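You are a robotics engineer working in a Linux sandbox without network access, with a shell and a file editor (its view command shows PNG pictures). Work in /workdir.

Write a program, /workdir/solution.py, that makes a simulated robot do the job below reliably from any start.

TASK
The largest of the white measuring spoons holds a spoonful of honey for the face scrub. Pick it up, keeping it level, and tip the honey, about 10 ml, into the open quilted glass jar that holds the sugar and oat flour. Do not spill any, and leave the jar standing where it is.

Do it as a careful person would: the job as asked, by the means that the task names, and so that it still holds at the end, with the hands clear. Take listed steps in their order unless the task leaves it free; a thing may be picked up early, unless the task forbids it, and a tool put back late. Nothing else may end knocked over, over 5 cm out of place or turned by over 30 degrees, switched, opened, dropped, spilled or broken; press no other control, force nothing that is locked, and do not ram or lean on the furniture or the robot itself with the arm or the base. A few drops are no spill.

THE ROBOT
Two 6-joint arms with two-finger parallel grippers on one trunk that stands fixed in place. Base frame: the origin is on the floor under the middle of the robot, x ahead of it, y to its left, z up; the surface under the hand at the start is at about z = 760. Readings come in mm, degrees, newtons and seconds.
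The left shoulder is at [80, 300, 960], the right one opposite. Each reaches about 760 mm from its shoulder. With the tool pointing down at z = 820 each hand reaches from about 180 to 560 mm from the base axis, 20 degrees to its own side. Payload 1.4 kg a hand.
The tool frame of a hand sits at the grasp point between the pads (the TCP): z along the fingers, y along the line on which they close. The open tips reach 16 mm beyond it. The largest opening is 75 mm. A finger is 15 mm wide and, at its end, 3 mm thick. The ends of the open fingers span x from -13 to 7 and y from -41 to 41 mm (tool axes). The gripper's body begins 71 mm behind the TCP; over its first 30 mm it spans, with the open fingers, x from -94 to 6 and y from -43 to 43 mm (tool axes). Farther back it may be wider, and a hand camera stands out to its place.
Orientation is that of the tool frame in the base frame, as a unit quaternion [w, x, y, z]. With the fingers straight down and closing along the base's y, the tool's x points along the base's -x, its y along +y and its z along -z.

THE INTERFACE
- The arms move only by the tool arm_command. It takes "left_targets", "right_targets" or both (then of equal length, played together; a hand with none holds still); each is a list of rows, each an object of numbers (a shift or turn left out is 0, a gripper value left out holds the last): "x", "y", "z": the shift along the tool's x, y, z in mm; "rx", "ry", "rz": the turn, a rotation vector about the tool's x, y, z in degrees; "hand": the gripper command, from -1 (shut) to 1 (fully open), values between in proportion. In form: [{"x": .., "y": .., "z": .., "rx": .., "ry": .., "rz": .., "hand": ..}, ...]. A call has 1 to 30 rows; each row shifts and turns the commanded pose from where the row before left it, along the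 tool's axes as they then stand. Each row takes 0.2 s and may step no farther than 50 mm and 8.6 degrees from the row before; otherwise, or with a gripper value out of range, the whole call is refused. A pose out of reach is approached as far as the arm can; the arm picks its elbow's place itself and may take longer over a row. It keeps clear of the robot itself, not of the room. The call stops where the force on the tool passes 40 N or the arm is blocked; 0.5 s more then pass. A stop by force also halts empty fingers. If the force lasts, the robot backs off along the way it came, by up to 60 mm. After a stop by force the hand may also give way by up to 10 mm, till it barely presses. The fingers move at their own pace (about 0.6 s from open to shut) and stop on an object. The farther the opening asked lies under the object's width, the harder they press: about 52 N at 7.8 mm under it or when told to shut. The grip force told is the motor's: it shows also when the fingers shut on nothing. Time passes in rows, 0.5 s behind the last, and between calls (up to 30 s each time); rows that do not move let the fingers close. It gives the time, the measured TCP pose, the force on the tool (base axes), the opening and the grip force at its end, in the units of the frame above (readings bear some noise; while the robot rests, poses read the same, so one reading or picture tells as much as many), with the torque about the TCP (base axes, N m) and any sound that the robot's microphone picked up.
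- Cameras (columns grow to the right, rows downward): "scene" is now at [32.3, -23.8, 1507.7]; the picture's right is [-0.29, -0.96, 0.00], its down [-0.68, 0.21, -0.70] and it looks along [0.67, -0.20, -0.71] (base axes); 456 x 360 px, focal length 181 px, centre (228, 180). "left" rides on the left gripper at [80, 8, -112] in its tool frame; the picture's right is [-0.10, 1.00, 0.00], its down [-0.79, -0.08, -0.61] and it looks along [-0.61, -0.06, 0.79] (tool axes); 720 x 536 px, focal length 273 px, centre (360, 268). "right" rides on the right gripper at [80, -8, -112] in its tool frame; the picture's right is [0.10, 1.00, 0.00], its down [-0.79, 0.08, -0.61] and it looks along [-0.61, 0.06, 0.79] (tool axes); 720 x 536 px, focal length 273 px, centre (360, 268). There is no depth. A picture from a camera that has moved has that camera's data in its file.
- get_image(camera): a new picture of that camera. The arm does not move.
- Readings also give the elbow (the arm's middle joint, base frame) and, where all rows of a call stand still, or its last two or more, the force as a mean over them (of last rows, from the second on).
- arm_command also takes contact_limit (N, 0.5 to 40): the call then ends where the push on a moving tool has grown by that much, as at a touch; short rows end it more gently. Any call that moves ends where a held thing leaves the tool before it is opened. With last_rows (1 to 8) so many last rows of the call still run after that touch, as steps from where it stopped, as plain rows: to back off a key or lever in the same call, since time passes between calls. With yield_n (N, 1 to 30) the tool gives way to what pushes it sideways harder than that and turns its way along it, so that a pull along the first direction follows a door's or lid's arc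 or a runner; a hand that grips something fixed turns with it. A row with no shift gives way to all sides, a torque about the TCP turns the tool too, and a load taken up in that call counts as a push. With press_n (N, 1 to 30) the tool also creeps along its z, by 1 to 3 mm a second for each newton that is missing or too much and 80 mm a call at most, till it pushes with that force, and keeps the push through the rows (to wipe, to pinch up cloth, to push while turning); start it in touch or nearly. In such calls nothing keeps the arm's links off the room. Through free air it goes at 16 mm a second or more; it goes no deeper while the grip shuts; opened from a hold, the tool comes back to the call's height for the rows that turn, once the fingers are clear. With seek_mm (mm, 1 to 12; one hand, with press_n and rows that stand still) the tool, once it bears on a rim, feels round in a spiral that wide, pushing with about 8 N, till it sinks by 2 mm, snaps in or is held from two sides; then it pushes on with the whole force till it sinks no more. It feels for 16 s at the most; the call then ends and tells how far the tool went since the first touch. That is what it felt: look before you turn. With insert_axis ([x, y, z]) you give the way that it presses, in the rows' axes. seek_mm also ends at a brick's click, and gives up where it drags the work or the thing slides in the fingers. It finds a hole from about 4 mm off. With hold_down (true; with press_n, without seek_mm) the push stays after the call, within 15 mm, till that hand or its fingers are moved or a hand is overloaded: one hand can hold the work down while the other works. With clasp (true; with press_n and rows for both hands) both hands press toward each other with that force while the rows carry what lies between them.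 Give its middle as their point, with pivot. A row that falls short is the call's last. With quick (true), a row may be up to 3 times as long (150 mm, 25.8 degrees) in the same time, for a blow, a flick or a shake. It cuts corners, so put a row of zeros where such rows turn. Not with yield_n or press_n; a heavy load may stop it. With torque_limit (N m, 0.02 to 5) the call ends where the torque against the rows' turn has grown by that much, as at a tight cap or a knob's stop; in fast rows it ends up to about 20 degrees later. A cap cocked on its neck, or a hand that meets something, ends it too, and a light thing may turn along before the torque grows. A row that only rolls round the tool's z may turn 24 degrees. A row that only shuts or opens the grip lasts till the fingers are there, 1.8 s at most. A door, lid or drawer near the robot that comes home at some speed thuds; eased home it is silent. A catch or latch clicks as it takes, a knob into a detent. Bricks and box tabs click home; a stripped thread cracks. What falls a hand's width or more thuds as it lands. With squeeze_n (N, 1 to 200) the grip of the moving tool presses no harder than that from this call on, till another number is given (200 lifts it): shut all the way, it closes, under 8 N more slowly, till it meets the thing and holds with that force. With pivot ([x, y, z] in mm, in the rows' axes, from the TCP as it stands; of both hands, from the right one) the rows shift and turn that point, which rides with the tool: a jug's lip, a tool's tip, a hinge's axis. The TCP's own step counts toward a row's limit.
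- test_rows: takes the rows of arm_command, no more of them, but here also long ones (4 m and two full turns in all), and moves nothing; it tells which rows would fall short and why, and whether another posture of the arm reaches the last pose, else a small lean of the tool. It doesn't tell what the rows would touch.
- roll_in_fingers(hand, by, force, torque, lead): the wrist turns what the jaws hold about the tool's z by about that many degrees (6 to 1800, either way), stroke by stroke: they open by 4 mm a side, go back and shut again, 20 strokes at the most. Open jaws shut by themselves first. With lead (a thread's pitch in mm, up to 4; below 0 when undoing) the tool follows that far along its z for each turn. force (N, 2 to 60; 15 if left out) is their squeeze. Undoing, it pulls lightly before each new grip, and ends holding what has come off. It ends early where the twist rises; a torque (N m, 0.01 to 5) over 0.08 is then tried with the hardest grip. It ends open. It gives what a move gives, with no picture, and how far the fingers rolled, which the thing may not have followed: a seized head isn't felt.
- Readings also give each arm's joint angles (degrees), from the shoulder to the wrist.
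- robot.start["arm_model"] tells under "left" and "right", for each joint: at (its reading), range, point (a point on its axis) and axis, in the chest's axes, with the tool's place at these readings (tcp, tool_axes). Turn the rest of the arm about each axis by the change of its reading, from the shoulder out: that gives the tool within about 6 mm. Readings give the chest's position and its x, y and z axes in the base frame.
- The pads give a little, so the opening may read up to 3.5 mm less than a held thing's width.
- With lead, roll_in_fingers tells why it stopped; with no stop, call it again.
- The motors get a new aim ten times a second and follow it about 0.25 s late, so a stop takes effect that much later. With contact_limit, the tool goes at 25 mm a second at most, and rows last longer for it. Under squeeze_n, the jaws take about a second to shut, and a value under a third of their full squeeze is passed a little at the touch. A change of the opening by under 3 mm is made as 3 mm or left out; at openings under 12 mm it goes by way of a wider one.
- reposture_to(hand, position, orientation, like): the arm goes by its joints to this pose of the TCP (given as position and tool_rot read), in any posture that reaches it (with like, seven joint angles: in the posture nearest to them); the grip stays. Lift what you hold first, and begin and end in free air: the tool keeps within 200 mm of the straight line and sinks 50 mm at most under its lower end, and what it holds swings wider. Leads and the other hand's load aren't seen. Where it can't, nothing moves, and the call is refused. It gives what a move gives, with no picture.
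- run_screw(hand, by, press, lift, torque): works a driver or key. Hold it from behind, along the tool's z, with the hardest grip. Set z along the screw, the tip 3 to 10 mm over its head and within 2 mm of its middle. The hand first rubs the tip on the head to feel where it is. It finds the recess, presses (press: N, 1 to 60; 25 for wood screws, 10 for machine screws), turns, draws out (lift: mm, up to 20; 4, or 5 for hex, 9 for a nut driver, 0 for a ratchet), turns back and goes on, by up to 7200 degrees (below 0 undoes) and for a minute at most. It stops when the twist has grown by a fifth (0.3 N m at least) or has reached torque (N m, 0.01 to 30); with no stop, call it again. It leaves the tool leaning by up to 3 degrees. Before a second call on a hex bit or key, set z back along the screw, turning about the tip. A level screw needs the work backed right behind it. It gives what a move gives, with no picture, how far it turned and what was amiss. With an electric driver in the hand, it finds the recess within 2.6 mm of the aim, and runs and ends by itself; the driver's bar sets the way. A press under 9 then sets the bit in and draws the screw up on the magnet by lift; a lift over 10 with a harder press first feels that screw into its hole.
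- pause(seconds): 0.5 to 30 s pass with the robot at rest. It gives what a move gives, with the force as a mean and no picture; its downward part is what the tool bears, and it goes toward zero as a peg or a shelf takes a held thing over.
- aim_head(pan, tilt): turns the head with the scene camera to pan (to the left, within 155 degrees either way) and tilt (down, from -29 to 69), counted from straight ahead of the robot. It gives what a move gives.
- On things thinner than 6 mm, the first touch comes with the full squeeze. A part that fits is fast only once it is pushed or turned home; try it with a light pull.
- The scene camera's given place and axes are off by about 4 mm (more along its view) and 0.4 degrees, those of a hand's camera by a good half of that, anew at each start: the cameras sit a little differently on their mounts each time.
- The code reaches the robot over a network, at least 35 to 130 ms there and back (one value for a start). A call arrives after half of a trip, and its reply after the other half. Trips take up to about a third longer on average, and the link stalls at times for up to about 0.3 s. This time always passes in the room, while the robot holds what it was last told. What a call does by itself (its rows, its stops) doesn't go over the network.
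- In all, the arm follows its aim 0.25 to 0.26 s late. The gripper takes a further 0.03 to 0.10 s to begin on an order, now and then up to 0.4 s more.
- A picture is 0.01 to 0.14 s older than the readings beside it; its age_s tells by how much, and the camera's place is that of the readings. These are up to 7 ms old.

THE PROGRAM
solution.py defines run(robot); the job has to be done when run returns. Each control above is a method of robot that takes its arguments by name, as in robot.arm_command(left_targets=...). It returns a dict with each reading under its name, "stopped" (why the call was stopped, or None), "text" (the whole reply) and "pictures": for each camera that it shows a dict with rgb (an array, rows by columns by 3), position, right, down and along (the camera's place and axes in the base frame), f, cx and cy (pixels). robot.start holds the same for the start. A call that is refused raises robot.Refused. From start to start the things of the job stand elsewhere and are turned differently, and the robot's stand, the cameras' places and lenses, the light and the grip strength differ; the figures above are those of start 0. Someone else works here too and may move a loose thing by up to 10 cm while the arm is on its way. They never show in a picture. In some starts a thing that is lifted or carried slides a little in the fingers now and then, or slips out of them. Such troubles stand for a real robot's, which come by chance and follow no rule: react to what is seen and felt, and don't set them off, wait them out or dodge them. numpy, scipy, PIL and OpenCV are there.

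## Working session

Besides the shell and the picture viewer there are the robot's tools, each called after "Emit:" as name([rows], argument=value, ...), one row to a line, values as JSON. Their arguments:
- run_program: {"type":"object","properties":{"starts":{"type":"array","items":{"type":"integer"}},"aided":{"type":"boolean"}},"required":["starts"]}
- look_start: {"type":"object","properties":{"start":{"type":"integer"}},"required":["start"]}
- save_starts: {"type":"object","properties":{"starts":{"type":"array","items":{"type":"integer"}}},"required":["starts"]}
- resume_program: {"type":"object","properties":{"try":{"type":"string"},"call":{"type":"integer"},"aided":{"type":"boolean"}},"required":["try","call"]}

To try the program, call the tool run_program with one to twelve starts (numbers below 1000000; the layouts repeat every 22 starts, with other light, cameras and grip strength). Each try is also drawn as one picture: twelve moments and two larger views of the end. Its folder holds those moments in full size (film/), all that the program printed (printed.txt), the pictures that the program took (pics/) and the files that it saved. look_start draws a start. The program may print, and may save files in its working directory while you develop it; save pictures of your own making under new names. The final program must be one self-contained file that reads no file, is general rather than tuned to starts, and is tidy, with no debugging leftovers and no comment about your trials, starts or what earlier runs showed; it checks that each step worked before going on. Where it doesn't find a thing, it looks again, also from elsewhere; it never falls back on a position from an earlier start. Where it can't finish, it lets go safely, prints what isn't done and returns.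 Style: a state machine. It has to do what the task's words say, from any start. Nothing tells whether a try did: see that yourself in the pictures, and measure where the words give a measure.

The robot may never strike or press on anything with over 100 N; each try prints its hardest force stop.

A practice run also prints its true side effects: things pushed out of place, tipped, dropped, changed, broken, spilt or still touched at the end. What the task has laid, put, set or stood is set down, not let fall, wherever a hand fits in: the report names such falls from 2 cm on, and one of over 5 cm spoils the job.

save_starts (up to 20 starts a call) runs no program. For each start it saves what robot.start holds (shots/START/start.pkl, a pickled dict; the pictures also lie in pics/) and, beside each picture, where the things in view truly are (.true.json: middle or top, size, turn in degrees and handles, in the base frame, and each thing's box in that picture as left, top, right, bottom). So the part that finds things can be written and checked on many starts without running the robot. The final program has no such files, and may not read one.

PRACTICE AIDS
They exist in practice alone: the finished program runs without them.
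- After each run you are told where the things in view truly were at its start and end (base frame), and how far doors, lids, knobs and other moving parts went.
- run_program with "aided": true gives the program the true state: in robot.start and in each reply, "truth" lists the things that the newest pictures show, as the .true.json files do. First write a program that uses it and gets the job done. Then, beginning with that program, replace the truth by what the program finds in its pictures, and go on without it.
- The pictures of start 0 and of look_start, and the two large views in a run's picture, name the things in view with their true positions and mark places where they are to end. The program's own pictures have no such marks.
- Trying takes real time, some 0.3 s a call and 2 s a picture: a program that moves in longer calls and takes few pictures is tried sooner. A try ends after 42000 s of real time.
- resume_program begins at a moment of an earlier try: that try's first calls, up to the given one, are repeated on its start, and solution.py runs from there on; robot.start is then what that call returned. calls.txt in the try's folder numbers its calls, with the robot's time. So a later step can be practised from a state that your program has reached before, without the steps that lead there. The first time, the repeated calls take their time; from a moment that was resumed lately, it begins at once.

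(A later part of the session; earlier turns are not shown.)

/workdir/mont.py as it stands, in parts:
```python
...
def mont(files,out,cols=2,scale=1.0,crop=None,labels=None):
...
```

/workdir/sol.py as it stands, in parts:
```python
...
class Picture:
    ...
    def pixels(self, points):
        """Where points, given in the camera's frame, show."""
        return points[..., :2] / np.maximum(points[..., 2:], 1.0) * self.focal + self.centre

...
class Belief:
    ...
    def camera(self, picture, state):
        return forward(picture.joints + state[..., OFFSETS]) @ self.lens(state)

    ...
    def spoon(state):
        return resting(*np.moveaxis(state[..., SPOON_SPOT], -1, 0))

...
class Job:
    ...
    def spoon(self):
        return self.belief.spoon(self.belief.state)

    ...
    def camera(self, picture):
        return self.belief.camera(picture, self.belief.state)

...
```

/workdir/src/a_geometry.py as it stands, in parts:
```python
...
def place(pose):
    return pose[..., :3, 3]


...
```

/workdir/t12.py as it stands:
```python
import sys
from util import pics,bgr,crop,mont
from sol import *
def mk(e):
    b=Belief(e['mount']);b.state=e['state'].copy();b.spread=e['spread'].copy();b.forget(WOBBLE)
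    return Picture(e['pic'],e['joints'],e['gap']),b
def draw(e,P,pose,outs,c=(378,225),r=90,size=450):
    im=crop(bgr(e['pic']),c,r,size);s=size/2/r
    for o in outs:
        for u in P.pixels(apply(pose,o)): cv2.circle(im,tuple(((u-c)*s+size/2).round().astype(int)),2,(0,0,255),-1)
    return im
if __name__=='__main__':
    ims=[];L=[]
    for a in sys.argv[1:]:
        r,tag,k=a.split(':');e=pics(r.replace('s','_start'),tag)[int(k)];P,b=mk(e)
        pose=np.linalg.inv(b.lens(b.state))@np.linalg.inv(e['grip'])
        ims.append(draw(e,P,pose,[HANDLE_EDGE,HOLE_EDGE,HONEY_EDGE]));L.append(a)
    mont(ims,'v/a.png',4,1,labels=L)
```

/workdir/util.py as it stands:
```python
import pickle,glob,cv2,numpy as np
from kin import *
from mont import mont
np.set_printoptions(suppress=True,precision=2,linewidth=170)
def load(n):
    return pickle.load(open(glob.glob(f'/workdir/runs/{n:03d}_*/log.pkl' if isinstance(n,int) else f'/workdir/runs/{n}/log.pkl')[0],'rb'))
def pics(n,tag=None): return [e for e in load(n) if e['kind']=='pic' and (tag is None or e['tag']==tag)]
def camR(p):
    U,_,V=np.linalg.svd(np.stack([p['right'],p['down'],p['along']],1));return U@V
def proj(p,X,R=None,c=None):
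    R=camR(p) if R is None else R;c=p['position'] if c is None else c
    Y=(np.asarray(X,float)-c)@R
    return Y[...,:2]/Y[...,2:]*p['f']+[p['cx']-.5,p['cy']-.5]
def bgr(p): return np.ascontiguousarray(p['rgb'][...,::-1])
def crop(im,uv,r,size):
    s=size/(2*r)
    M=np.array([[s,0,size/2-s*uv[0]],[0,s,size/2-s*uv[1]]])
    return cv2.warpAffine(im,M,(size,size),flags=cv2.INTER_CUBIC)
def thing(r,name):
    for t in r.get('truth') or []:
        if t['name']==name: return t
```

Emit:
run_program(starts=[1102,1112,2200,2203,2213,2214,2215,2217,2218,2219,2221], aided=true)

```text
start 1102: the program ran to its end; ended at 144 s after 56 calls; force stops 0; side effects: none; picture: runs/015_start1102/film.png
truly, at the start (base frame, mm): large measuring spoon middle [537.0, -147.0, 769.0], turned 3.0 degrees; quilted glass jar middle [561.0, -49.0, 811.0], turned -90.0 degrees; vanilla cap middle [510.0, 245.0, 858.0], turned -78.0 degrees; vanilla extract bottle middle [510.0, 245.0, 811.0], turned -78.0 degrees; mixing spatula middle [520.0, -275.0, 762.0], turned -12.0 degrees; lid middle [585.0, 315.0, 834.0], turned -80.0 degrees; tea tree oil bottle middle [550.0, 385.0, 800.0], turned -105.0 degrees; lavender oil bottle middle [585.0, 315.0, 800.0], turned -80.0 degrees; medium measuring spoon middle [559.0, -350.0, 766.0], turned 7.0 degrees; small measuring spoon middle [541.0, -399.0, 765.0], turned -2.0 degrees; metal screw band middle [535.0, 149.0, 768.0], turned -60.0 degrees; gift jar lid middle [505.0, 500.0, 811.0], turned -90.0 degrees; flat metal lid middle [535.0, 148.0, 761.0], turned -76.0 degrees; small gift jar middle [505.0, 500.0, 788.0], turned -90.0 degrees; honey bottle middle [566.0, 41.0, 788.0], turned -66.0 degrees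; kitchen scale middle [525.0, -575.0, 769.0], turned -90.0 degrees
truly, at the end (base frame, mm): large measuring spoon middle [536.0, -149.0, 769.0], turned 2.0 degrees; quilted glass jar middle [561.0, -49.0, 811.0], turned -90.0 degrees; vanilla cap middle [510.0, 245.0, 858.0], turned -78.0 degrees; vanilla extract bottle middle [510.0, 245.0, 811.0], turned -78.0 degrees; lid middle [585.0, 315.0, 834.0], turned -80.0 degrees; tea tree oil bottle middle [550.0, 385.0, 800.0], turned -105.0 degrees; lavender oil bottle middle [585.0, 315.0, 800.0], turned -80.0 degrees; metal screw band middle [535.0, 149.0, 768.0], turned -60.0 degrees; gift jar lid middle [505.0, 500.0, 811.0], turned -90.0 degrees; flat metal lid middle [535.0, 148.0, 761.0], turned -76.0 degrees; small gift jar middle [505.0, 500.0, 788.0], turned -90.0 degrees; mixing spatula middle [520.0, -275.0, 762.0], turned -12.0 degrees; honey bottle middle [566.0, 41.0, 788.0], turned -66.0 degrees; medium measuring spoon middle [559.0, -350.0, 766.0], turned 7.0 degrees; small measuring spoon middle [541.0, -399.0, 765.0], turned -2.0 degrees; honey cap middle [643.0, 75.0, 788.0], turned -66.0 degrees
truly, parts that move: honey flip lid turns from 0 (shut) to 165 (open) degrees: 0 at the start, 0 to 0 on the way, 0 at the end
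Done: the honey is in the jar.
search survey choose pick lift sight_jar aim tip put_down inspect

start 1112: the program ran to its end; ended at 244 s after 100 calls; force stops 0; side effects: none; picture: runs/015_start1112/film.png
truly, at the start (base frame, mm): large measuring spoon middle [643.0, -74.0, 769.0], turned 154.0 degrees; quilted glass jar middle [523.0, 8.0, 811.0], turned -9.0 degrees; vanilla cap middle [510.0, 345.0, 858.0], turned -78.0 degrees; vanilla extract bottle middle [510.0, 345.0, 811.0], turned -78.0 degrees; metal screw band middle [535.0, 249.0, 768.0], turned -60.0 degrees; small measuring spoon middle [541.0, -299.0, 765.0], turned -2.0 degrees; flat metal lid middle [535.0, 248.0, 761.0], turned -76.0 degrees; medium measuring spoon middle [559.0, -250.0, 766.0], turned 7.0 degrees; mixing spatula middle [520.0, -175.0, 762.0], turned -12.0 degrees; kitchen scale middle [525.0, -475.0, 769.0], turned -90.0 degrees; honey bottle middle [566.0, 141.0, 788.0], turned -66.0 degrees; lid middle [550.0, 485.0, 834.0], turned -105.0 degrees; kitchen scale tare button middle [439.0, -530.0, 779.0], slid to -0.0 (shut 0.0, open 2.0); tea tree oil bottle middle [550.0, 485.0, 800.0], turned -105.0 degrees; honey cap middle [643.0, 175.0, 788.0], turned -66.0 degrees; honey flip lid middle [655.0, 180.0, 789.0], turned to 0.0 degrees (shut 0.0, open 165.0)
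truly, at the end (base frame, mm): large measuring spoon middle [322.0, -110.0, 769.0], turned 46.0 degrees; quilted glass jar middle [523.0, 8.0, 811.0], turned -9.0 degrees; vanilla cap middle [510.0, 345.0, 858.0], turned -78.0 degrees; vanilla extract bottle middle [510.0, 345.0, 811.0], turned -78.0 degrees; metal screw band middle [535.0, 249.0, 768.0], turned -60.0 degrees; flat metal lid middle [535.0, 248.0, 761.0], turned -76.0 degrees; lavender oil bottle middle [585.0, 415.0, 800.0], turned -80.0 degrees; lid middle [550.0, 485.0, 834.0], turned -105.0 degrees; honey bottle middle [566.0, 141.0, 788.0], turned -66.0 degrees; mixing spatula middle [520.0, -176.0, 762.0], turned -13.0 degrees; tea tree oil bottle middle [550.0, 485.0, 800.0], turned -105.0 degrees; honey cap middle [643.0, 175.0, 788.0], turned -66.0 degrees; medium measuring spoon middle [559.0, -250.0, 766.0], turned 7.0 degrees; honey flip lid middle [655.0, 180.0, 789.0], turned to 0.0 degrees (shut 0.0, open 165.0); small measuring spoon middle [541.0, -299.0, 765.0], turned -2.0 degrees; gift jar lid middle [505.0, 600.0, 811.0], turned -90.0 degrees
truly, parts that move: kitchen scale tare button slides from 0 (shut) to 2 (open) mm: -0 at the start, -0 to -0 on the way, -0 at the end; honey flip lid turns from 0 (shut) to 165 (open) degrees: 0 at the start, 0 to 0 on the way, 0 at the end
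Done: the honey is in the jar.
search survey choose turn_handle relocate choose fetch relocate choose pick lift sight_jar aim tip put_down inspect

start 2200: the program ran to its end; ended at 219 s after 83 calls; force stops 0; side effects: none; picture: runs/015_start2200/film.png
truly, at the start (base frame, mm): large measuring spoon middle [451.0, -85.0, 769.0], turned -10.0 degrees; quilted glass jar middle [561.0, 1.0, 811.0], turned -90.0 degrees; vanilla cap middle [510.0, 295.0, 858.0], turned -78.0 degrees; vanilla extract bottle middle [510.0, 295.0, 811.0], turned -78.0 degrees; mixing spatula middle [520.0, -225.0, 762.0], turned -12.0 degrees; small measuring spoon middle [541.0, -349.0, 765.0], turned -2.0 degrees; lid middle [585.0, 365.0, 834.0], turned -80.0 degrees; medium measuring spoon middle [559.0, -300.0, 766.0], turned 7.0 degrees; metal screw band middle [535.0, 199.0, 768.0], turned -60.0 degrees; flat metal lid middle [535.0, 198.0, 761.0], turned -76.0 degrees; lavender oil bottle middle [585.0, 365.0, 800.0], turned -80.0 degrees; honey bottle middle [566.0, 91.0, 788.0], turned -66.0 degrees; kitchen scale middle [525.0, -525.0, 769.0], turned -90.0 degrees; gift jar lid middle [505.0, 550.0, 811.0], turned -90.0 degrees; small gift jar middle [505.0, 550.0, 788.0], turned -90.0 degrees; kitchen scale tare button middle [439.0, -580.0, 779.0], slid to -0.0 (shut 0.0, open 2.0)
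truly, at the end (base frame, mm): large measuring spoon middle [456.0, -83.0, 769.0], turned -11.0 degrees; quilted glass jar middle [561.0, 1.0, 811.0], turned -90.0 degrees; vanilla cap middle [510.0, 295.0, 858.0], turned -78.0 degrees; vanilla extract bottle middle [510.0, 295.0, 811.0], turned -78.0 degrees; lid middle [585.0, 365.0, 834.0], turned -80.0 degrees; metal screw band middle [535.0, 199.0, 768.0], turned -60.0 degrees; flat metal lid middle [535.0, 198.0, 761.0], turned -76.0 degrees; lavender oil bottle middle [585.0, 365.0, 800.0], turned -80.0 degrees; medium measuring spoon middle [559.0, -300.0, 766.0], turned 7.0 degrees; small measuring spoon middle [541.0, -349.0, 765.0], turned -2.0 degrees; mixing spatula middle [520.0, -225.0, 762.0], turned -12.0 degrees; honey bottle middle [566.0, 91.0, 788.0], turned -66.0 degrees; gift jar lid middle [505.0, 550.0, 811.0], turned -90.0 degrees; small gift jar middle [505.0, 550.0, 788.0], turned -90.0 degrees; honey cap middle [643.0, 125.0, 788.0], turned -66.0 degrees; honey flip lid middle [655.0, 130.0, 789.0], turned to 0.0 degrees (shut 0.0, open 165.0)
truly, parts that move: kitchen scale tare button slides from 0 (shut) to 2 (open) mm: -0 at the start, -0 to -0 on the way, -0 at the end; honey flip lid turns from 0 (shut) to 165 (open) degrees: 0 at the start, 0 to 0 on the way, 0 at the end
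Not done: tipping the honey into the jar; no spoon with honey was found
search survey choose pick lift sight_jar aim tip put_down inspect relocate search withdraw

start 2203: the program ran to its end; ended at 99 s after 67 calls; force stops 0; side effects: none; picture: runs/015_start2203/film.png
truly, at the start (base frame, mm): large measuring spoon middle [635.0, -71.0, 769.0], turned -155.0 degrees; quilted glass jar middle [511.0, 1.0, 811.0], turned -90.0 degrees; vanilla cap middle [460.0, 295.0, 858.0], turned -78.0 degrees; vanilla extract bottle middle [460.0, 295.0, 811.0], turned -78.0 degrees; lid middle [535.0, 365.0, 834.0], turned -80.0 degrees; mixing spatula middle [470.0, -225.0, 762.0], turned -12.0 degrees; small measuring spoon middle [491.0, -349.0, 765.0], turned -2.0 degrees; medium measuring spoon middle [509.0, -300.0, 766.0], turned 7.0 degrees; metal screw band middle [485.0, 199.0, 768.0], turned -60.0 degrees; lid middle [500.0, 435.0, 834.0], turned -105.0 degrees; lavender oil bottle middle [535.0, 365.0, 800.0], turned -80.0 degrees; flat metal lid middle [485.0, 198.0, 761.0], turned -76.0 degrees; tea tree oil bottle middle [500.0, 435.0, 800.0], turned -105.0 degrees; honey bottle middle [516.0, 91.0, 788.0], turned -66.0 degrees; kitchen scale middle [475.0, -525.0, 769.0], turned -90.0 degrees; gift jar lid middle [455.0, 550.0, 811.0], turned -90.0 degrees
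truly, at the end (base frame, mm): large measuring spoon middle [323.0, -212.0, 769.0], turned 110.0 degrees; quilted glass jar middle [511.0, 1.0, 811.0], turned -90.0 degrees; vanilla cap middle [460.0, 295.0, 858.0], turned -78.0 degrees; vanilla extract bottle middle [460.0, 295.0, 811.0], turned -78.0 degrees; lid middle [535.0, 365.0, 834.0], turned -80.0 degrees; lid middle [500.0, 435.0, 834.0], turned -105.0 degrees; metal screw band middle [485.0, 199.0, 768.0], turned -60.0 degrees; lavender oil bottle middle [535.0, 365.0, 800.0], turned -80.0 degrees; flat metal lid middle [485.0, 198.0, 761.0], turned -76.0 degrees; tea tree oil bottle middle [500.0, 435.0, 800.0], turned -105.0 degrees; mixing spatula middle [470.0, -225.0, 762.0], turned -12.0 degrees; honey bottle middle [516.0, 91.0, 788.0], turned -66.0 degrees; gift jar lid middle [455.0, 550.0, 811.0], turned -90.0 degrees; small gift jar middle [455.0, 550.0, 788.0], turned -90.0 degrees; honey cap middle [593.0, 125.0, 788.0], turned -66.0 degrees; medium measuring spoon middle [509.0, -300.0, 766.0], turned 7.0 degrees
truly, parts that move: honey flip lid turns from 0 (shut) to 165 (open) degrees: 0 at the start, 0 to 0 on the way, 0 at the end
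["right hand out of reach, approached as far as the arm can: row 1 (row 1: the arm would meet the robot's body; short by 6.0 mm and 1.0 degrees)"]
Trouble in put_down: out of reach
TEXT put_down 89.9 ["right hand out of reach, approached as far as the arm can: row 1 (row 1: the arm would meet the robot's body; short by 6.0 mm and 1.0 degrees)"]
Trouble in put_down: out of reach
TEXT put_down 90.7 ["right hand out of reach, approached as far as the arm can: row 1 (row 1: the arm would meet the robot's body; short by 6.0 mm and 1.0 degrees)"]
Trouble in put_down: out of reach
TEXT put_down 91.5 ["right hand out of reach, approached as far as the arm can: row 1 (row 1: the arm would meet the robot's body; short by 6.0 mm and 1.0 degrees)"]
Trouble in put_down: out of reach
TEXT put_down 92.2 ["right hand out of reach, approached as far as the arm can: row 1 (row 1: the arm would meet the robot's body; short by 6.0 mm and 1.0 degrees)"]
Trouble in put_down: out of reach
TEXT put_down 93.0 ["right hand out of reach, approached as far as the arm can: row 1 (row 1: the arm would meet the robot's body; short by 6.0 mm and 1.0 degrees)"]
Trouble in put_down: out of reach
TEXT put_down 93.7 ["right hand out of reach, approached as far as the arm can: row 1 (row 1: the arm would meet the robot's body; short by 6.0 mm and 1.0 degrees)"]
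Trouble in put_down: out of reach
TEXT put_down 94.5 ["right hand out of reach, approached as far as the arm can: row 1 (row 1: the arm would meet the robot's body; short by 7.0 mm and 1.0 degrees)"]
Trouble in put_down: out of reach
TEXT withdraw 95.2 ["right hand out of reach, approached as far as the arm can: row 1 (row 1: the arm would meet the robot's body; short by 6.0 mm and 1.0 degrees)"]
MOVED withdraw 96.4 large measuring spoon [320.0, -196.0, 794.0] [323.0, -212.0, 769.0]
Not done: tipping the honey into the jar; too many steps went wrong
search survey choose fetch recover put_down recover put_down recover put_down recover put_down recover put_down recover put_down recover put_down recover put_down recover put_down recover put_down recover put_down recover put_down recover put_down recover put_down recover put_down recover put_down recover put_down recover put_down recover put_down recover put_down recover put_down recover put_down recover put_down recover put_down recover put_down recover put_down recover put_down recover put_down recover put_down recover put_down recover put_down recover put_down recover put_down withdraw

start 2213: the program ran to its end; ended at 341 s after 140 calls; force stops 0; side effects: none; picture: runs/015_start2213/film.png
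truly, at the start (base frame, mm): large measuring spoon middle [689.0, -164.0, 769.0], turned -174.0 degrees; quilted glass jar middle [561.0, 1.0, 811.0], turned -90.0 degrees; vanilla cap middle [510.0, 295.0, 858.0], turned -78.0 degrees; vanilla extract bottle middle [510.0, 295.0, 811.0], turned -78.0 degrees; mixing spatula middle [520.0, -225.0, 762.0], turned -12.0 degrees; small measuring spoon middle [541.0, -349.0, 765.0], turned -2.0 degrees; medium measuring spoon middle [559.0, -300.0, 766.0], turned 7.0 degrees; lid middle [585.0, 365.0, 834.0], turned -80.0 degrees; metal screw band middle [535.0, 199.0, 768.0], turned -60.0 degrees; flat metal lid middle [535.0, 198.0, 761.0], turned -76.0 degrees; lavender oil bottle middle [585.0, 365.0, 800.0], turned -80.0 degrees; tea tree oil bottle middle [550.0, 435.0, 800.0], turned -105.0 degrees; honey bottle middle [566.0, 91.0, 788.0], turned -66.0 degrees; gift jar lid middle [505.0, 550.0, 811.0], turned -90.0 degrees; kitchen scale middle [525.0, -525.0, 769.0], turned -90.0 degrees; small gift jar middle [505.0, 550.0, 788.0], turned -90.0 degrees
truly, at the end (base frame, mm): large measuring spoon middle [463.0, -129.0, 769.0], turned 112.0 degrees; quilted glass jar middle [561.0, 1.0, 811.0], turned -90.0 degrees; vanilla cap middle [510.0, 295.0, 858.0], turned -78.0 degrees; vanilla extract bottle middle [510.0, 295.0, 811.0], turned -78.0 degrees; lid middle [585.0, 365.0, 834.0], turned -80.0 degrees; metal screw band middle [535.0, 199.0, 768.0], turned -60.0 degrees; flat metal lid middle [535.0, 198.0, 761.0], turned -76.0 degrees; lavender oil bottle middle [585.0, 365.0, 800.0], turned -80.0 degrees; tea tree oil bottle middle [550.0, 435.0, 800.0], turned -105.0 degrees; mixing spatula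 middle [520.0, -225.0, 762.0], turned -12.0 degrees; honey bottle middle [566.0, 91.0, 788.0], turned -66.0 degrees; gift jar lid middle [505.0, 550.0, 811.0], turned -90.0 degrees; medium measuring spoon middle [559.0, -300.0, 766.0], turned 7.0 degrees; small gift jar middle [505.0, 550.0, 788.0], turned -90.0 degrees; honey cap middle [643.0, 125.0, 788.0], turned -66.0 degrees; small measuring spoon middle [541.0, -349.0, 765.0], turned -2.0 degrees
truly, parts that move: honey flip lid turns from 0 (shut) to 165 (open) degrees: 0 at the start, 0 to 0 on the way, 0 at the end
SLIP? lift 134.6 [ 7.2 -6.8  0.6 -0.5] [ 14.6 -25.3 -53.3  -0.2]
TEXT lift 134.6 ['stopped in row 8 (right hand): the held thing left the tool; the commanded pose is now the measured one']
Trouble in lift: stopped in row 8 (right hand): the held thing left the tool; the commanded pose is now the measured one
SLIP? lift 190.0 [ 8.  -7.1  0.4 -0.6] [  8.1 -13.1 -33.5  -0.4]
TEXT lift 190.0 ['stopped in row 6 (right hand): the held thing left the tool; the commanded pose is now the measured one']
Trouble in lift: stopped in row 6 (right hand): the held thing left the tool; the commanded pose is now the measured one
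Done: the honey is in the jar.
search survey choose fetch relocate choose pick lift recover relocate choose pick lift recover relocate choose pick lift sight_jar aim tip put_down inspect

start 2214: the program ran to its end; ended at 255 s after 108 calls; force stops 0; side effects: none; picture: runs/015_start2214/film.png
truly, at the start (base frame, mm): large measuring spoon middle [508.0, -116.0, 769.0], turned 18.0 degrees; quilted glass jar middle [511.0, 1.0, 811.0], turned -90.0 degrees; vanilla cap middle [460.0, 295.0, 858.0], turned -78.0 degrees; vanilla extract bottle middle [460.0, 295.0, 811.0], turned -78.0 degrees; mixing spatula middle [470.0, -225.0, 762.0], turned -12.0 degrees; small measuring spoon middle [491.0, -349.0, 765.0], turned -2.0 degrees; lid middle [535.0, 365.0, 834.0], turned -80.0 degrees; medium measuring spoon middle [509.0, -300.0, 766.0], turned 7.0 degrees; lid middle [500.0, 435.0, 834.0], turned -105.0 degrees; metal screw band middle [485.0, 199.0, 768.0], turned -60.0 degrees; lavender oil bottle middle [535.0, 365.0, 800.0], turned -80.0 degrees; flat metal lid middle [485.0, 198.0, 761.0], turned -76.0 degrees; tea tree oil bottle middle [500.0, 435.0, 800.0], turned -105.0 degrees; honey bottle middle [516.0, 91.0, 788.0], turned -66.0 degrees; kitchen scale middle [475.0, -525.0, 769.0], turned -90.0 degrees; gift jar lid middle [455.0, 550.0, 811.0], turned -90.0 degrees
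truly, at the end (base frame, mm): large measuring spoon middle [449.0, -133.0, 769.0], turned 15.0 degrees; quilted glass jar middle [511.0, 1.0, 811.0], turned -90.0 degrees; vanilla cap middle [460.0, 295.0, 858.0], turned -78.0 degrees; vanilla extract bottle middle [460.0, 295.0, 811.0], turned -78.0 degrees; lid middle [535.0, 365.0, 834.0], turned -80.0 degrees; lid middle [500.0, 435.0, 834.0], turned -105.0 degrees; metal screw band middle [485.0, 199.0, 768.0], turned -60.0 degrees; lavender oil bottle middle [535.0, 365.0, 800.0], turned -80.0 degrees; flat metal lid middle [485.0, 198.0, 761.0], turned -76.0 degrees; tea tree oil bottle middle [500.0, 435.0, 800.0], turned -105.0 degrees; mixing spatula middle [470.0, -225.0, 762.0], turned -12.0 degrees; honey bottle middle [516.0, 91.0, 788.0], turned -66.0 degrees; gift jar lid middle [455.0, 550.0, 811.0], turned -90.0 degrees; small gift jar middle [455.0, 550.0, 788.0], turned -90.0 degrees; medium measuring spoon middle [509.0, -300.0, 766.0], turned 7.0 degrees; honey cap middle [593.0, 125.0, 788.0], turned -66.0 degrees
truly, parts that move: honey flip lid turns from 0 (shut) to 165 (open) degrees: 0 at the start, 0 to 0 on the way, 0 at the end
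SLIP? lift 65.9 [-12.3  -5.5  -1.8   0.5] [-38.9  -8.2 -61.4  -0. ]
TEXT lift 65.9 ['stopped in row 9 (right hand): the held thing left the tool; the commanded pose is now the measured one']
Trouble in lift: stopped in row 9 (right hand): the held thing left the tool; the commanded pose is now the measured one
SLIP? lift 120.9 [-10.5  -5.3  -0.    0.3] [-42.5 -14.9 -97.   -0.2]
TEXT lift 120.9 ['stopped in row 13 (right hand): the held thing left the tool; the commanded pose is now the measured one']
Trouble in lift: stopped in row 13 (right hand): the held thing left the tool; the commanded pose is now the measured one
Done: the honey is in the jar.
search survey choose pick lift recover relocate choose pick lift recover relocate choose pick lift sight_jar aim tip put_down inspect

start 2215: the program ran to its end; ended at 139 s after 56 calls; force stops 0; side effects: none; picture: runs/015_start2215/film.png
truly, at the start (base frame, mm): large measuring spoon middle [695.0, -164.0, 769.0], turned 29.0 degrees; quilted glass jar middle [501.0, -41.0, 811.0], turned 43.0 degrees; vanilla cap middle [510.0, 295.0, 858.0], turned -78.0 degrees; vanilla extract bottle middle [510.0, 295.0, 811.0], turned -78.0 degrees; mixing spatula middle [520.0, -225.0, 762.0], turned -12.0 degrees; small measuring spoon middle [541.0, -349.0, 765.0], turned -2.0 degrees; medium measuring spoon middle [559.0, -300.0, 766.0], turned 7.0 degrees; metal screw band middle [535.0, 199.0, 768.0], turned -60.0 degrees; lid middle [585.0, 365.0, 834.0], turned -80.0 degrees; flat metal lid middle [535.0, 198.0, 761.0], turned -76.0 degrees; lavender oil bottle middle [585.0, 365.0, 800.0], turned -80.0 degrees; kitchen scale middle [525.0, -525.0, 769.0], turned -90.0 degrees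; honey bottle middle [566.0, 91.0, 788.0], turned -66.0 degrees; gift jar lid middle [505.0, 550.0, 811.0], turned -90.0 degrees; small gift jar middle [505.0, 550.0, 788.0], turned -90.0 degrees; kitchen scale tare button middle [439.0, -580.0, 779.0], slid to -0.0 (shut 0.0, open 2.0)
truly, at the end (base frame, mm): large measuring spoon middle [696.0, -165.0, 769.0], turned 29.0 degrees; quilted glass jar middle [501.0, -41.0, 811.0], turned 43.0 degrees; vanilla cap middle [510.0, 295.0, 858.0], turned -78.0 degrees; vanilla extract bottle middle [510.0, 295.0, 811.0], turned -78.0 degrees; metal screw band middle [535.0, 199.0, 768.0], turned -60.0 degrees; lid middle [585.0, 365.0, 834.0], turned -80.0 degrees; flat metal lid middle [535.0, 198.0, 761.0], turned -76.0 degrees; lavender oil bottle middle [585.0, 365.0, 800.0], turned -80.0 degrees; mixing spatula middle [520.0, -225.0, 762.0], turned -12.0 degrees; honey bottle middle [566.0, 91.0, 788.0], turned -66.0 degrees; gift jar lid middle [505.0, 550.0, 811.0], turned -90.0 degrees; medium measuring spoon middle [559.0, -300.0, 766.0], turned 7.0 degrees; small gift jar middle [505.0, 550.0, 788.0], turned -90.0 degrees; honey cap middle [643.0, 125.0, 788.0], turned -66.0 degrees; honey flip lid middle [655.0, 130.0, 789.0], turned to 0.0 degrees (shut 0.0, open 165.0); brown sugar tub lid middle [735.0, 385.0, 832.0], turned -76.0 degrees
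truly, parts that move: kitchen scale tare button slides from 0 (shut) to 2 (open) mm: -0 at the start, -0 to -0 on the way, -0 at the end; honey flip lid turns from 0 (shut) to 165 (open) degrees: 0 at the start, 0 to 0 on the way, 0 at the end
Done: the honey is in the jar.
search survey choose pick lift sight_jar aim tip put_down inspect

start 2217: the program ran to its end; ended at 142 s after 56 calls; force stops 0; side effects: none; picture: runs/015_start2217/film.png
truly, at the start (base frame, mm): large measuring spoon middle [618.0, -96.0, 769.0], turned 19.0 degrees; quilted glass jar middle [454.0, -40.0, 811.0], turned -168.0 degrees; vanilla cap middle [510.0, 295.0, 858.0], turned -78.0 degrees; vanilla extract bottle middle [510.0, 295.0, 811.0], turned -78.0 degrees; mixing spatula middle [520.0, -225.0, 762.0], turned -12.0 degrees; small measuring spoon middle [541.0, -349.0, 765.0], turned -2.0 degrees; medium measuring spoon middle [559.0, -300.0, 766.0], turned 7.0 degrees; metal screw band middle [535.0, 199.0, 768.0], turned -60.0 degrees; flat metal lid middle [535.0, 198.0, 761.0], turned -76.0 degrees; lavender oil bottle middle [585.0, 365.0, 800.0], turned -80.0 degrees; kitchen scale middle [525.0, -525.0, 769.0], turned -90.0 degrees; gift jar lid middle [505.0, 550.0, 811.0], turned -90.0 degrees; honey bottle middle [566.0, 91.0, 788.0], turned -66.0 degrees; small gift jar middle [505.0, 550.0, 788.0], turned -90.0 degrees; kitchen scale tare button middle [439.0, -580.0, 779.0], slid to -0.0 (shut 0.0, open 2.0); honey cap middle [643.0, 125.0, 788.0], turned -66.0 degrees
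truly, at the end (base frame, mm): large measuring spoon middle [619.0, -96.0, 769.0], turned 20.0 degrees; quilted glass jar middle [454.0, -40.0, 811.0], turned -168.0 degrees; vanilla cap middle [510.0, 295.0, 858.0], turned -78.0 degrees; vanilla extract bottle middle [510.0, 295.0, 811.0], turned -78.0 degrees; metal screw band middle [535.0, 199.0, 768.0], turned -60.0 degrees; flat metal lid middle [535.0, 198.0, 761.0], turned -76.0 degrees; lavender oil bottle middle [585.0, 365.0, 800.0], turned -80.0 degrees; honey bottle middle [566.0, 91.0, 788.0], turned -66.0 degrees; mixing spatula middle [520.0, -225.0, 762.0], turned -12.0 degrees; gift jar lid middle [505.0, 550.0, 811.0], turned -90.0 degrees; small gift jar middle [505.0, 550.0, 788.0], turned -90.0 degrees; honey cap middle [643.0, 125.0, 788.0], turned -66.0 degrees; honey flip lid middle [655.0, 130.0, 789.0], turned to 0.0 degrees (shut 0.0, open 165.0); medium measuring spoon middle [559.0, -300.0, 766.0], turned 7.0 degrees; brown sugar tub lid middle [735.0, 385.0, 832.0], turned -76.0 degrees; brown sugar tub middle [735.0, 385.0, 798.0], turned -76.0 degrees
truly, parts that move: kitchen scale tare button slides from 0 (shut) to 2 (open) mm: -0 at the start, -0 to -0 on the way, -0 at the end; honey flip lid turns from 0 (shut) to 165 (open) degrees: 0 at the start, 0 to 0 on the way, 0 at the end
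Done: the honey is in the jar.
search survey choose pick lift sight_jar aim tip put_down inspect

start 2218: the program ran to its end; ended at 712 s after 274 calls; force stops 0; side effects: none; picture: runs/015_start2218/film.png
truly, at the start (base frame, mm): large measuring spoon middle [637.0, -134.0, 769.0], turned 12.0 degrees; quilted glass jar middle [432.0, -49.0, 811.0], turned 131.0 degrees; vanilla cap middle [510.0, 295.0, 858.0], turned -78.0 degrees; vanilla extract bottle middle [510.0, 295.0, 811.0], turned -78.0 degrees; mixing spatula middle [520.0, -225.0, 762.0], turned -12.0 degrees; small measuring spoon middle [541.0, -349.0, 765.0], turned -2.0 degrees; medium measuring spoon middle [559.0, -300.0, 766.0], turned 7.0 degrees; lid middle [585.0, 365.0, 834.0], turned -80.0 degrees; metal screw band middle [535.0, 199.0, 768.0], turned -60.0 degrees; flat metal lid middle [535.0, 198.0, 761.0], turned -76.0 degrees; lavender oil bottle middle [585.0, 365.0, 800.0], turned -80.0 degrees; tea tree oil bottle middle [550.0, 435.0, 800.0], turned -105.0 degrees; honey bottle middle [566.0, 91.0, 788.0], turned -66.0 degrees; kitchen scale middle [525.0, -525.0, 769.0], turned -90.0 degrees; gift jar lid middle [505.0, 550.0, 811.0], turned -90.0 degrees; small gift jar middle [505.0, 550.0, 788.0], turned -90.0 degrees
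truly, at the end (base frame, mm): large measuring spoon middle [283.0, -224.0, 769.0], turned -51.0 degrees; quilted glass jar middle [432.0, -49.0, 811.0], turned 131.0 degrees; vanilla cap middle [510.0, 295.0, 858.0], turned -78.0 degrees; vanilla extract bottle middle [510.0, 295.0, 811.0], turned -78.0 degrees; lid middle [585.0, 365.0, 834.0], turned -80.0 degrees; metal screw band middle [535.0, 199.0, 768.0], turned -60.0 degrees; flat metal lid middle [535.0, 198.0, 761.0], turned -76.0 degrees; lavender oil bottle middle [585.0, 365.0, 800.0], turned -80.0 degrees; tea tree oil bottle middle [550.0, 435.0, 800.0], turned -105.0 degrees; honey bottle middle [566.0, 91.0, 788.0], turned -66.0 degrees; gift jar lid middle [505.0, 550.0, 811.0], turned -90.0 degrees; small gift jar middle [505.0, 550.0, 788.0], turned -90.0 degrees; mixing spatula middle [520.0, -225.0, 762.0], turned -12.0 degrees; honey cap middle [643.0, 125.0, 788.0], turned -66.0 degrees; honey flip lid middle [655.0, 130.0, 789.0], turned to 0.0 degrees (shut 0.0, open 165.0); medium measuring spoon middle [559.0, -300.0, 766.0], turned 7.0 degrees
truly, parts that move: honey flip lid turns from 0 (shut) to 165 (open) degrees: 0 at the start, 0 to 0 on the way, 0 at the end
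8.3 ["right hand out of reach, approached as far as the arm can: row 3 (row 3: the arm would meet the robot's body; short by 5.0 mm and 0.0 degrees)"]
Trouble in pick: out of reach
TEXT pick 376.4 ["right hand out of reach, approached as far as the arm can: row 3 (row 3: the arm would meet the robot's body; short by 5.0 mm and 0.0 degrees)"]
Trouble in pick: out of reach
TEXT pick 414.5 ["right hand out of reach, approached as far as the arm can: row 3 (row 3: the arm would meet the robot's body; short by 4.0 mm and 0.0 degrees)"]
Trouble in pick: out of reach
TEXT pick 452.7 ["right hand out of reach, approached as far as the arm can: row 3 (row 3: the arm would meet the robot's body; short by 6.0 mm and 0.0 degrees)"]
Trouble in pick: out of reach
TEXT pick 491.2 ["right hand out of reach, approached as far as the arm can: row 3 (row 3: the arm would meet the robot's body; short by 4.0 mm and 0.0 degrees)"]
Trouble in pick: out of reach
TEXT pick 529.6 ["right hand out of reach, approached as far as the arm can: row 3 (row 3: the arm would meet the robot's body; short by 5.0 mm and 0.0 degrees)"]
Trouble in pick: out of reach
TEXT pick 568.0 ["right hand out of reach, approached as far as the arm can: row 3 (row 3: the arm would meet the robot's body; short by 5.0 mm and 0.0 degrees)"]
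Trouble in pick: out of reach
TEXT pick 606.6 ["right hand out of reach, approached as far as the arm can: row 3 (row 3: the arm would meet the robot's body; short by 5.0 mm and 0.0 degrees)"]
Trouble in pick: out of reach
TEXT pick 644.8 ["right hand out of reach, approached as far as the arm can: row 3 (row 3: the arm would meet the robot's body; short by 4.0 mm and 0.0 degrees)"]
Trouble in pick: out of reach
TEXT pick 683.2 ["right hand out of reach, approached as far as the arm can: row 3 (row 3: the arm would meet the robot's body; short by 4.0 mm and 0.0 degrees)"]
Trouble in pick: out of reach
Not done: tipping the honey into the jar; too many steps went wrong
search survey choose pick lift recover relocate choose fetch relocate choose pick recover relocate choose pick recover relocate choose pick recover relocate choose pick recover relocate choose pick recover relocate choose pick recover relocate choose pick recover relocate choose pick recover relocate choose pick recover relocate choose pick recover relocate choose pick recover relocate choose pick recover relocate choose pick recover relocate choose pick recover relocate choose pick recover relocate withdraw

start 2219: the program ran to its end; ended at 151 s after 55 calls; force stops 0; side effects: none; picture: runs/015_start2219/film.png
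truly, at the start (base frame, mm): large measuring spoon middle [518.0, -147.0, 769.0], turned -3.0 degrees; quilted glass jar middle [561.0, -49.0, 811.0], turned -90.0 degrees; vanilla cap middle [510.0, 245.0, 858.0], turned -78.0 degrees; vanilla extract bottle middle [510.0, 245.0, 811.0], turned -78.0 degrees; mixing spatula middle [520.0, -275.0, 762.0], turned -12.0 degrees; lid middle [550.0, 385.0, 834.0], turned -105.0 degrees; tea tree oil bottle middle [550.0, 385.0, 800.0], turned -105.0 degrees; lavender oil bottle middle [585.0, 315.0, 800.0], turned -80.0 degrees; medium measuring spoon middle [559.0, -350.0, 766.0], turned 7.0 degrees; small measuring spoon middle [541.0, -399.0, 765.0], turned -2.0 degrees; gift jar lid middle [505.0, 500.0, 811.0], turned -90.0 degrees; metal screw band middle [535.0, 149.0, 768.0], turned -60.0 degrees; flat metal lid middle [535.0, 148.0, 761.0], turned -76.0 degrees; small gift jar middle [505.0, 500.0, 788.0], turned -90.0 degrees; kitchen scale middle [525.0, -575.0, 769.0], turned -90.0 degrees; honey bottle middle [566.0, 41.0, 788.0], turned -66.0 degrees
truly, at the end (base frame, mm): large measuring spoon middle [518.0, -146.0, 769.0], turned -3.0 degrees; quilted glass jar middle [561.0, -49.0, 811.0], turned -90.0 degrees; vanilla cap middle [510.0, 245.0, 858.0], turned -78.0 degrees; vanilla extract bottle middle [510.0, 245.0, 811.0], turned -78.0 degrees; lid middle [550.0, 385.0, 834.0], turned -105.0 degrees; tea tree oil bottle middle [550.0, 385.0, 800.0], turned -105.0 degrees; lavender oil bottle middle [585.0, 315.0, 800.0], turned -80.0 degrees; gift jar lid middle [505.0, 500.0, 811.0], turned -90.0 degrees; metal screw band middle [535.0, 149.0, 768.0], turned -60.0 degrees; flat metal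 lid middle [535.0, 148.0, 761.0], turned -76.0 degrees; small gift jar middle [505.0, 500.0, 788.0], turned -90.0 degrees; mixing spatula middle [520.0, -275.0, 762.0], turned -12.0 degrees; honey bottle middle [566.0, 41.0, 788.0], turned -66.0 degrees; medium measuring spoon middle [559.0, -350.0, 766.0], turned 7.0 degrees; small measuring spoon middle [541.0, -399.0, 765.0], turned -2.0 degrees; honey cap middle [643.0, 75.0, 788.0], turned -66.0 degrees
truly, parts that move: honey flip lid turns from 0 (shut) to 165 (open) degrees: 0 at the start, 0 to 0 on the way, 0 at the end
Done: the honey is in the jar.
search survey choose pick lift sight_jar aim tip put_down inspect

start 2221: the program ran to its end; ended at 145 s after 55 calls; force stops 0; side effects: none; picture: runs/015_start2221/film.png
truly, at the start (base frame, mm): large measuring spoon middle [469.0, -110.0, 769.0], turned -41.0 degrees; quilted glass jar middle [511.0, 1.0, 811.0], turned -90.0 degrees; vanilla cap middle [460.0, 295.0, 858.0], turned -78.0 degrees; vanilla extract bottle middle [460.0, 295.0, 811.0], turned -78.0 degrees; mixing spatula middle [470.0, -225.0, 762.0], turned -12.0 degrees; lid middle [535.0, 365.0, 834.0], turned -80.0 degrees; small measuring spoon middle [491.0, -349.0, 765.0], turned -2.0 degrees; medium measuring spoon middle [509.0, -300.0, 766.0], turned 7.0 degrees; lid middle [500.0, 435.0, 834.0], turned -105.0 degrees; lavender oil bottle middle [535.0, 365.0, 800.0], turned -80.0 degrees; metal screw band middle [485.0, 199.0, 768.0], turned -60.0 degrees; flat metal lid middle [485.0, 198.0, 761.0], turned -76.0 degrees; tea tree oil bottle middle [500.0, 435.0, 800.0], turned -105.0 degrees; honey bottle middle [516.0, 91.0, 788.0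], turned -66.0 degrees; kitchen scale middle [475.0, -525.0, 769.0], turned -90.0 degrees; gift jar lid middle [455.0, 550.0, 811.0], turned -90.0 degrees
truly, at the end (base frame, mm): large measuring spoon middle [469.0, -111.0, 769.0], turned -41.0 degrees; quilted glass jar middle [511.0, 1.0, 811.0], turned -90.0 degrees; vanilla cap middle [460.0, 295.0, 858.0], turned -78.0 degrees; vanilla extract bottle middle [460.0, 295.0, 811.0], turned -78.0 degrees; lid middle [535.0, 365.0, 834.0], turned -80.0 degrees; lid middle [500.0, 435.0, 834.0], turned -105.0 degrees; metal screw band middle [485.0, 199.0, 768.0], turned -60.0 degrees; lavender oil bottle middle [535.0, 365.0, 800.0], turned -80.0 degrees; flat metal lid middle [485.0, 198.0, 761.0], turned -76.0 degrees; tea tree oil bottle middle [500.0, 435.0, 800.0], turned -105.0 degrees; mixing spatula middle [470.0, -225.0, 762.0], turned -12.0 degrees; honey bottle middle [516.0, 91.0, 788.0], turned -66.0 degrees; gift jar lid middle [455.0, 550.0, 811.0], turned -90.0 degrees; small gift jar middle [455.0, 550.0, 788.0], turned -90.0 degrees; honey cap middle [593.0, 125.0, 788.0], turned -66.0 degrees; medium measuring spoon middle [509.0, -300.0, 766.0], turned 7.0 degrees
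truly, parts that move: honey flip lid turns from 0 (shut) to 165 (open) degrees: 0 at the start, 0 to 0 on the way, 0 at the end
Done: the honey is in the jar.
search survey choose pick lift sight_jar aim tip put_down inspect
```

```bash
cd /workdir && for r in 015_start2213 015_start2214 015_start2218 014_start1109; do grep -A1 '== lift' runs/$r/trace.txt | grep pic | cut -d' ' -f1-3,7-; done; sed -n '/== tip/,$p' runs/015_start2200/trace.txt | cut -c1-200; cat > t25.py <<'EOF'
from t12 import *
import glob
ims=[];L=[]
for d in sorted(sum([glob.glob(f'runs/{a}*') for a in sys.argv[1:]],[])):
    E=pics(d[5:],'inspect')
    if not E: continue
    for e in (pics(d[5:],'survey')[-1],E[0]):
        P,b=mk(e);u=P.pixels(place(np.linalg.inv(b.camera(P,b.state))@b.spoon(b.state)));ims.append(crop(bgr(e['pic']),u,32,200));L.append(d[14:])
mont(ims,'v/a.png',8,1,labels=L)
EOF
python t25.py 014 015
```

```text
pic 15 131.3 -101.4  790.8] gap 19.6 bel [448.8 -97.2 781.4] 112 1 true ([456.0, -104.0, 782.0], 111.0, 0) G0.45[-0.  -0.2  0.  -0.1  0.2 -0.1]
pic 22 186.4 -120.1  787.9] gap 19.6 bel [ 455.  -115.9  778.6] 112 1 true ([463.0, -123.0, 779.0], 112.0, 0) G0.46[-0.  -0.   0.   0.8  0.4  0.9]
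pic 29 244.1 -125.7  790.2] gap 19.6 bel [ 453.7 -121.5  780.8] 112 0 true ([462.0, -129.0, 781.0], 111.0, 0) G0.44[-0.  -0.   0.   0.   0.4  0. ]
pic 8 61.9  -114.8  788.2] gap 19.4 bel [ 516.3 -113.5  778.8] 18 1 true ([504.0, -119.0, 777.0], 18.0, 1) G0.46[-1.4  0.2 -0.1  0.5 -0.7  0.6]
pic 15 116.0 -118.9  789.4] gap 19.6 bel [ 486.5 -117.7  780. ] 16 1 true ([476.0, -123.0, 780.0], 15.0, 1) G0.49[0.8 0.2 0.2 0.  0.5 0. ]
pic 22 167.2 -131.   792.1] gap 19.4 bel [ 455.8 -129.8  782.8] 17 0 true ([444.0, -135.0, 781.0], 15.0, 1) G0.45[-1.2  0.4  0.1 -0.7 -0.  -0.7]
pic 8 51.1 -134.6  784.7] gap 19.4 bel [ 628.  -133.7  775.3] 12 1 true ([631.0, -137.0, 775.0], 12.0, 2) G0.42[-0.4 -0.2  1.7  0.1 -0.8  0.1]
pic 8 57.0 788.7] gap 19.5 bel [497.1 -98.4 779.3] -7 1 true ([496.0, -95.0, 778.0], -7.0, 1) G0.48[ 0.6  0.   0.2 -0.4  1.2 -0.4]
pic 15 107.1 -100.1  788.7] gap 19.3 bel [ 467.  -100.6  779.3] -6 1 true ([465.0, -94.0, 778.0], -4.0, 1) G0.50[-1.1  0.2  0.3 -0.3  0.3 -0.3]
== tip 78.8
pic 12 84.1 tcp [506.3  12.4 917.4] gap 19.2 bel [506.4  15.  908.9] -6 27 true ([504.0, 20.0, 907.0], -6.0, 26) G0.43[ 0.2  0.2  0.2 -0.1  0.3 -0.1]
pic 13 89.5 tcp [521.    4.4 933.9] gap 19.2 bel [519.3  10.2 927.3] 0 55 true ([518.0, 16.0, 926.0], 1.0, 55) G0.38[ 0.2  0.2  0.2 -0.1  0.3 -0.1]
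pic 14 95.0 tcp [530.4 -12.7 937.4] gap 19.2 bel [528.   -4.7 934.3] 21 83 true ([525.0, 0.0, 936.0], 23.0, 83) G0.39[-3.1 -0.   3.2  0.1 -0.4  0.1]
pic 15 100.5 tcp [544.1 -35.1 933.1] gap 19.2 bel [540.2 -28.8 937.5] 47 112 true ([538.0, -26.0, 940.0], 48.0, 111) G0.30[-3.7  0.3  4.1 -0.1  1.1 -0.1]
== put_down 108.4
== inspect 145.7
pic 16 151.6 tcp [ 485.3 -115.3  979.3] gap 75.2 bel [449.5 -88.4 768.9] -11 0 true ([456.0, -83.0, 769.0], -11.0, 0) (0.4) S0.43 (0.3) J0.70 (0.8)
== relocate 151.6
pic 17 165.2 tcp [505.4 -34.6 976.1] gap 75.2 bel [576.3  55.8 768.9] -75 0 true ([456.0, -83.0, 769.0], -11.0, 0) (0.4) S0.41 J0.73 (2.6)
pic 18 177.0 tcp [517.2 -31.3 977.1] gap 75.2 bel [576.3  55.8 768.9] -75 0 true ([456.0, -83.0, 769.0], -11.0, 0) (0.3) S0.36 J0.73 (1.6)
pic 19 179.5 tcp [517.9 -27.4 977.2] gap 75.2 bel [576.3  55.8 768.9] -75 0 true ([456.0, -83.0, 769.0], -11.0, 0) (0.2) S0.44 (0.2) J0.79 (3.1)
pic 20 191.9 tcp [519.1 -66.9 968.7] gap 75.2 bel [565.6  38.6 768.9] -66 0 true ([456.0, -83.0, 769.0], -11.0, 0) (0.1) S0.44 (0.1) J0.68 (2.1)
== search 191.9
pic 21 201.5 tcp [ 446.8 -135.2 1019.9] gap 75.2 bel [142.3 -88.5 768.9] -73 0 true ([456.0, -83.0, 769.0], -11.0, 0) (0.2) S0.00 J0.73 (1.9)
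pic 22 204.2 tcp [ 555.3  -90.5 1004.8] gap 75.2 bel [142.3 -89.3 768.9] -73 0 true ([456.0, -83.0, 769.0], -11.0, 0) (0.1) S0.32 J0.72 (1.8)
pic 23 208.4 tcp [ 335.5 -132.9 1026.3] gap 75.2 bel [141.3 -88.6 768.9] -73 0 true ([456.0, -83.0, 769.0], -11.0, 0) (0.2) S0.32 J0.69 (1.5)
pic 24 211.9 tcp [ 394.5   12.3 1023. ] gap 75.2 bel [140.7 -87.9 768.9] -74 0 true ([456.0, -83.0, 769.0], -11.0, 0) (0.2) S0.00 J0.75 (1.8)
pic 25 217.2 tcp [ 520.3 -292.5 1011. ] gap 75.2 bel [140.  -87.9 768.9] -74 0 true ([456.0, -83.0, 769.0], -11.0, 0) (0.1) S0.00 J0.54 (2.1)
== withdraw 217.2
```

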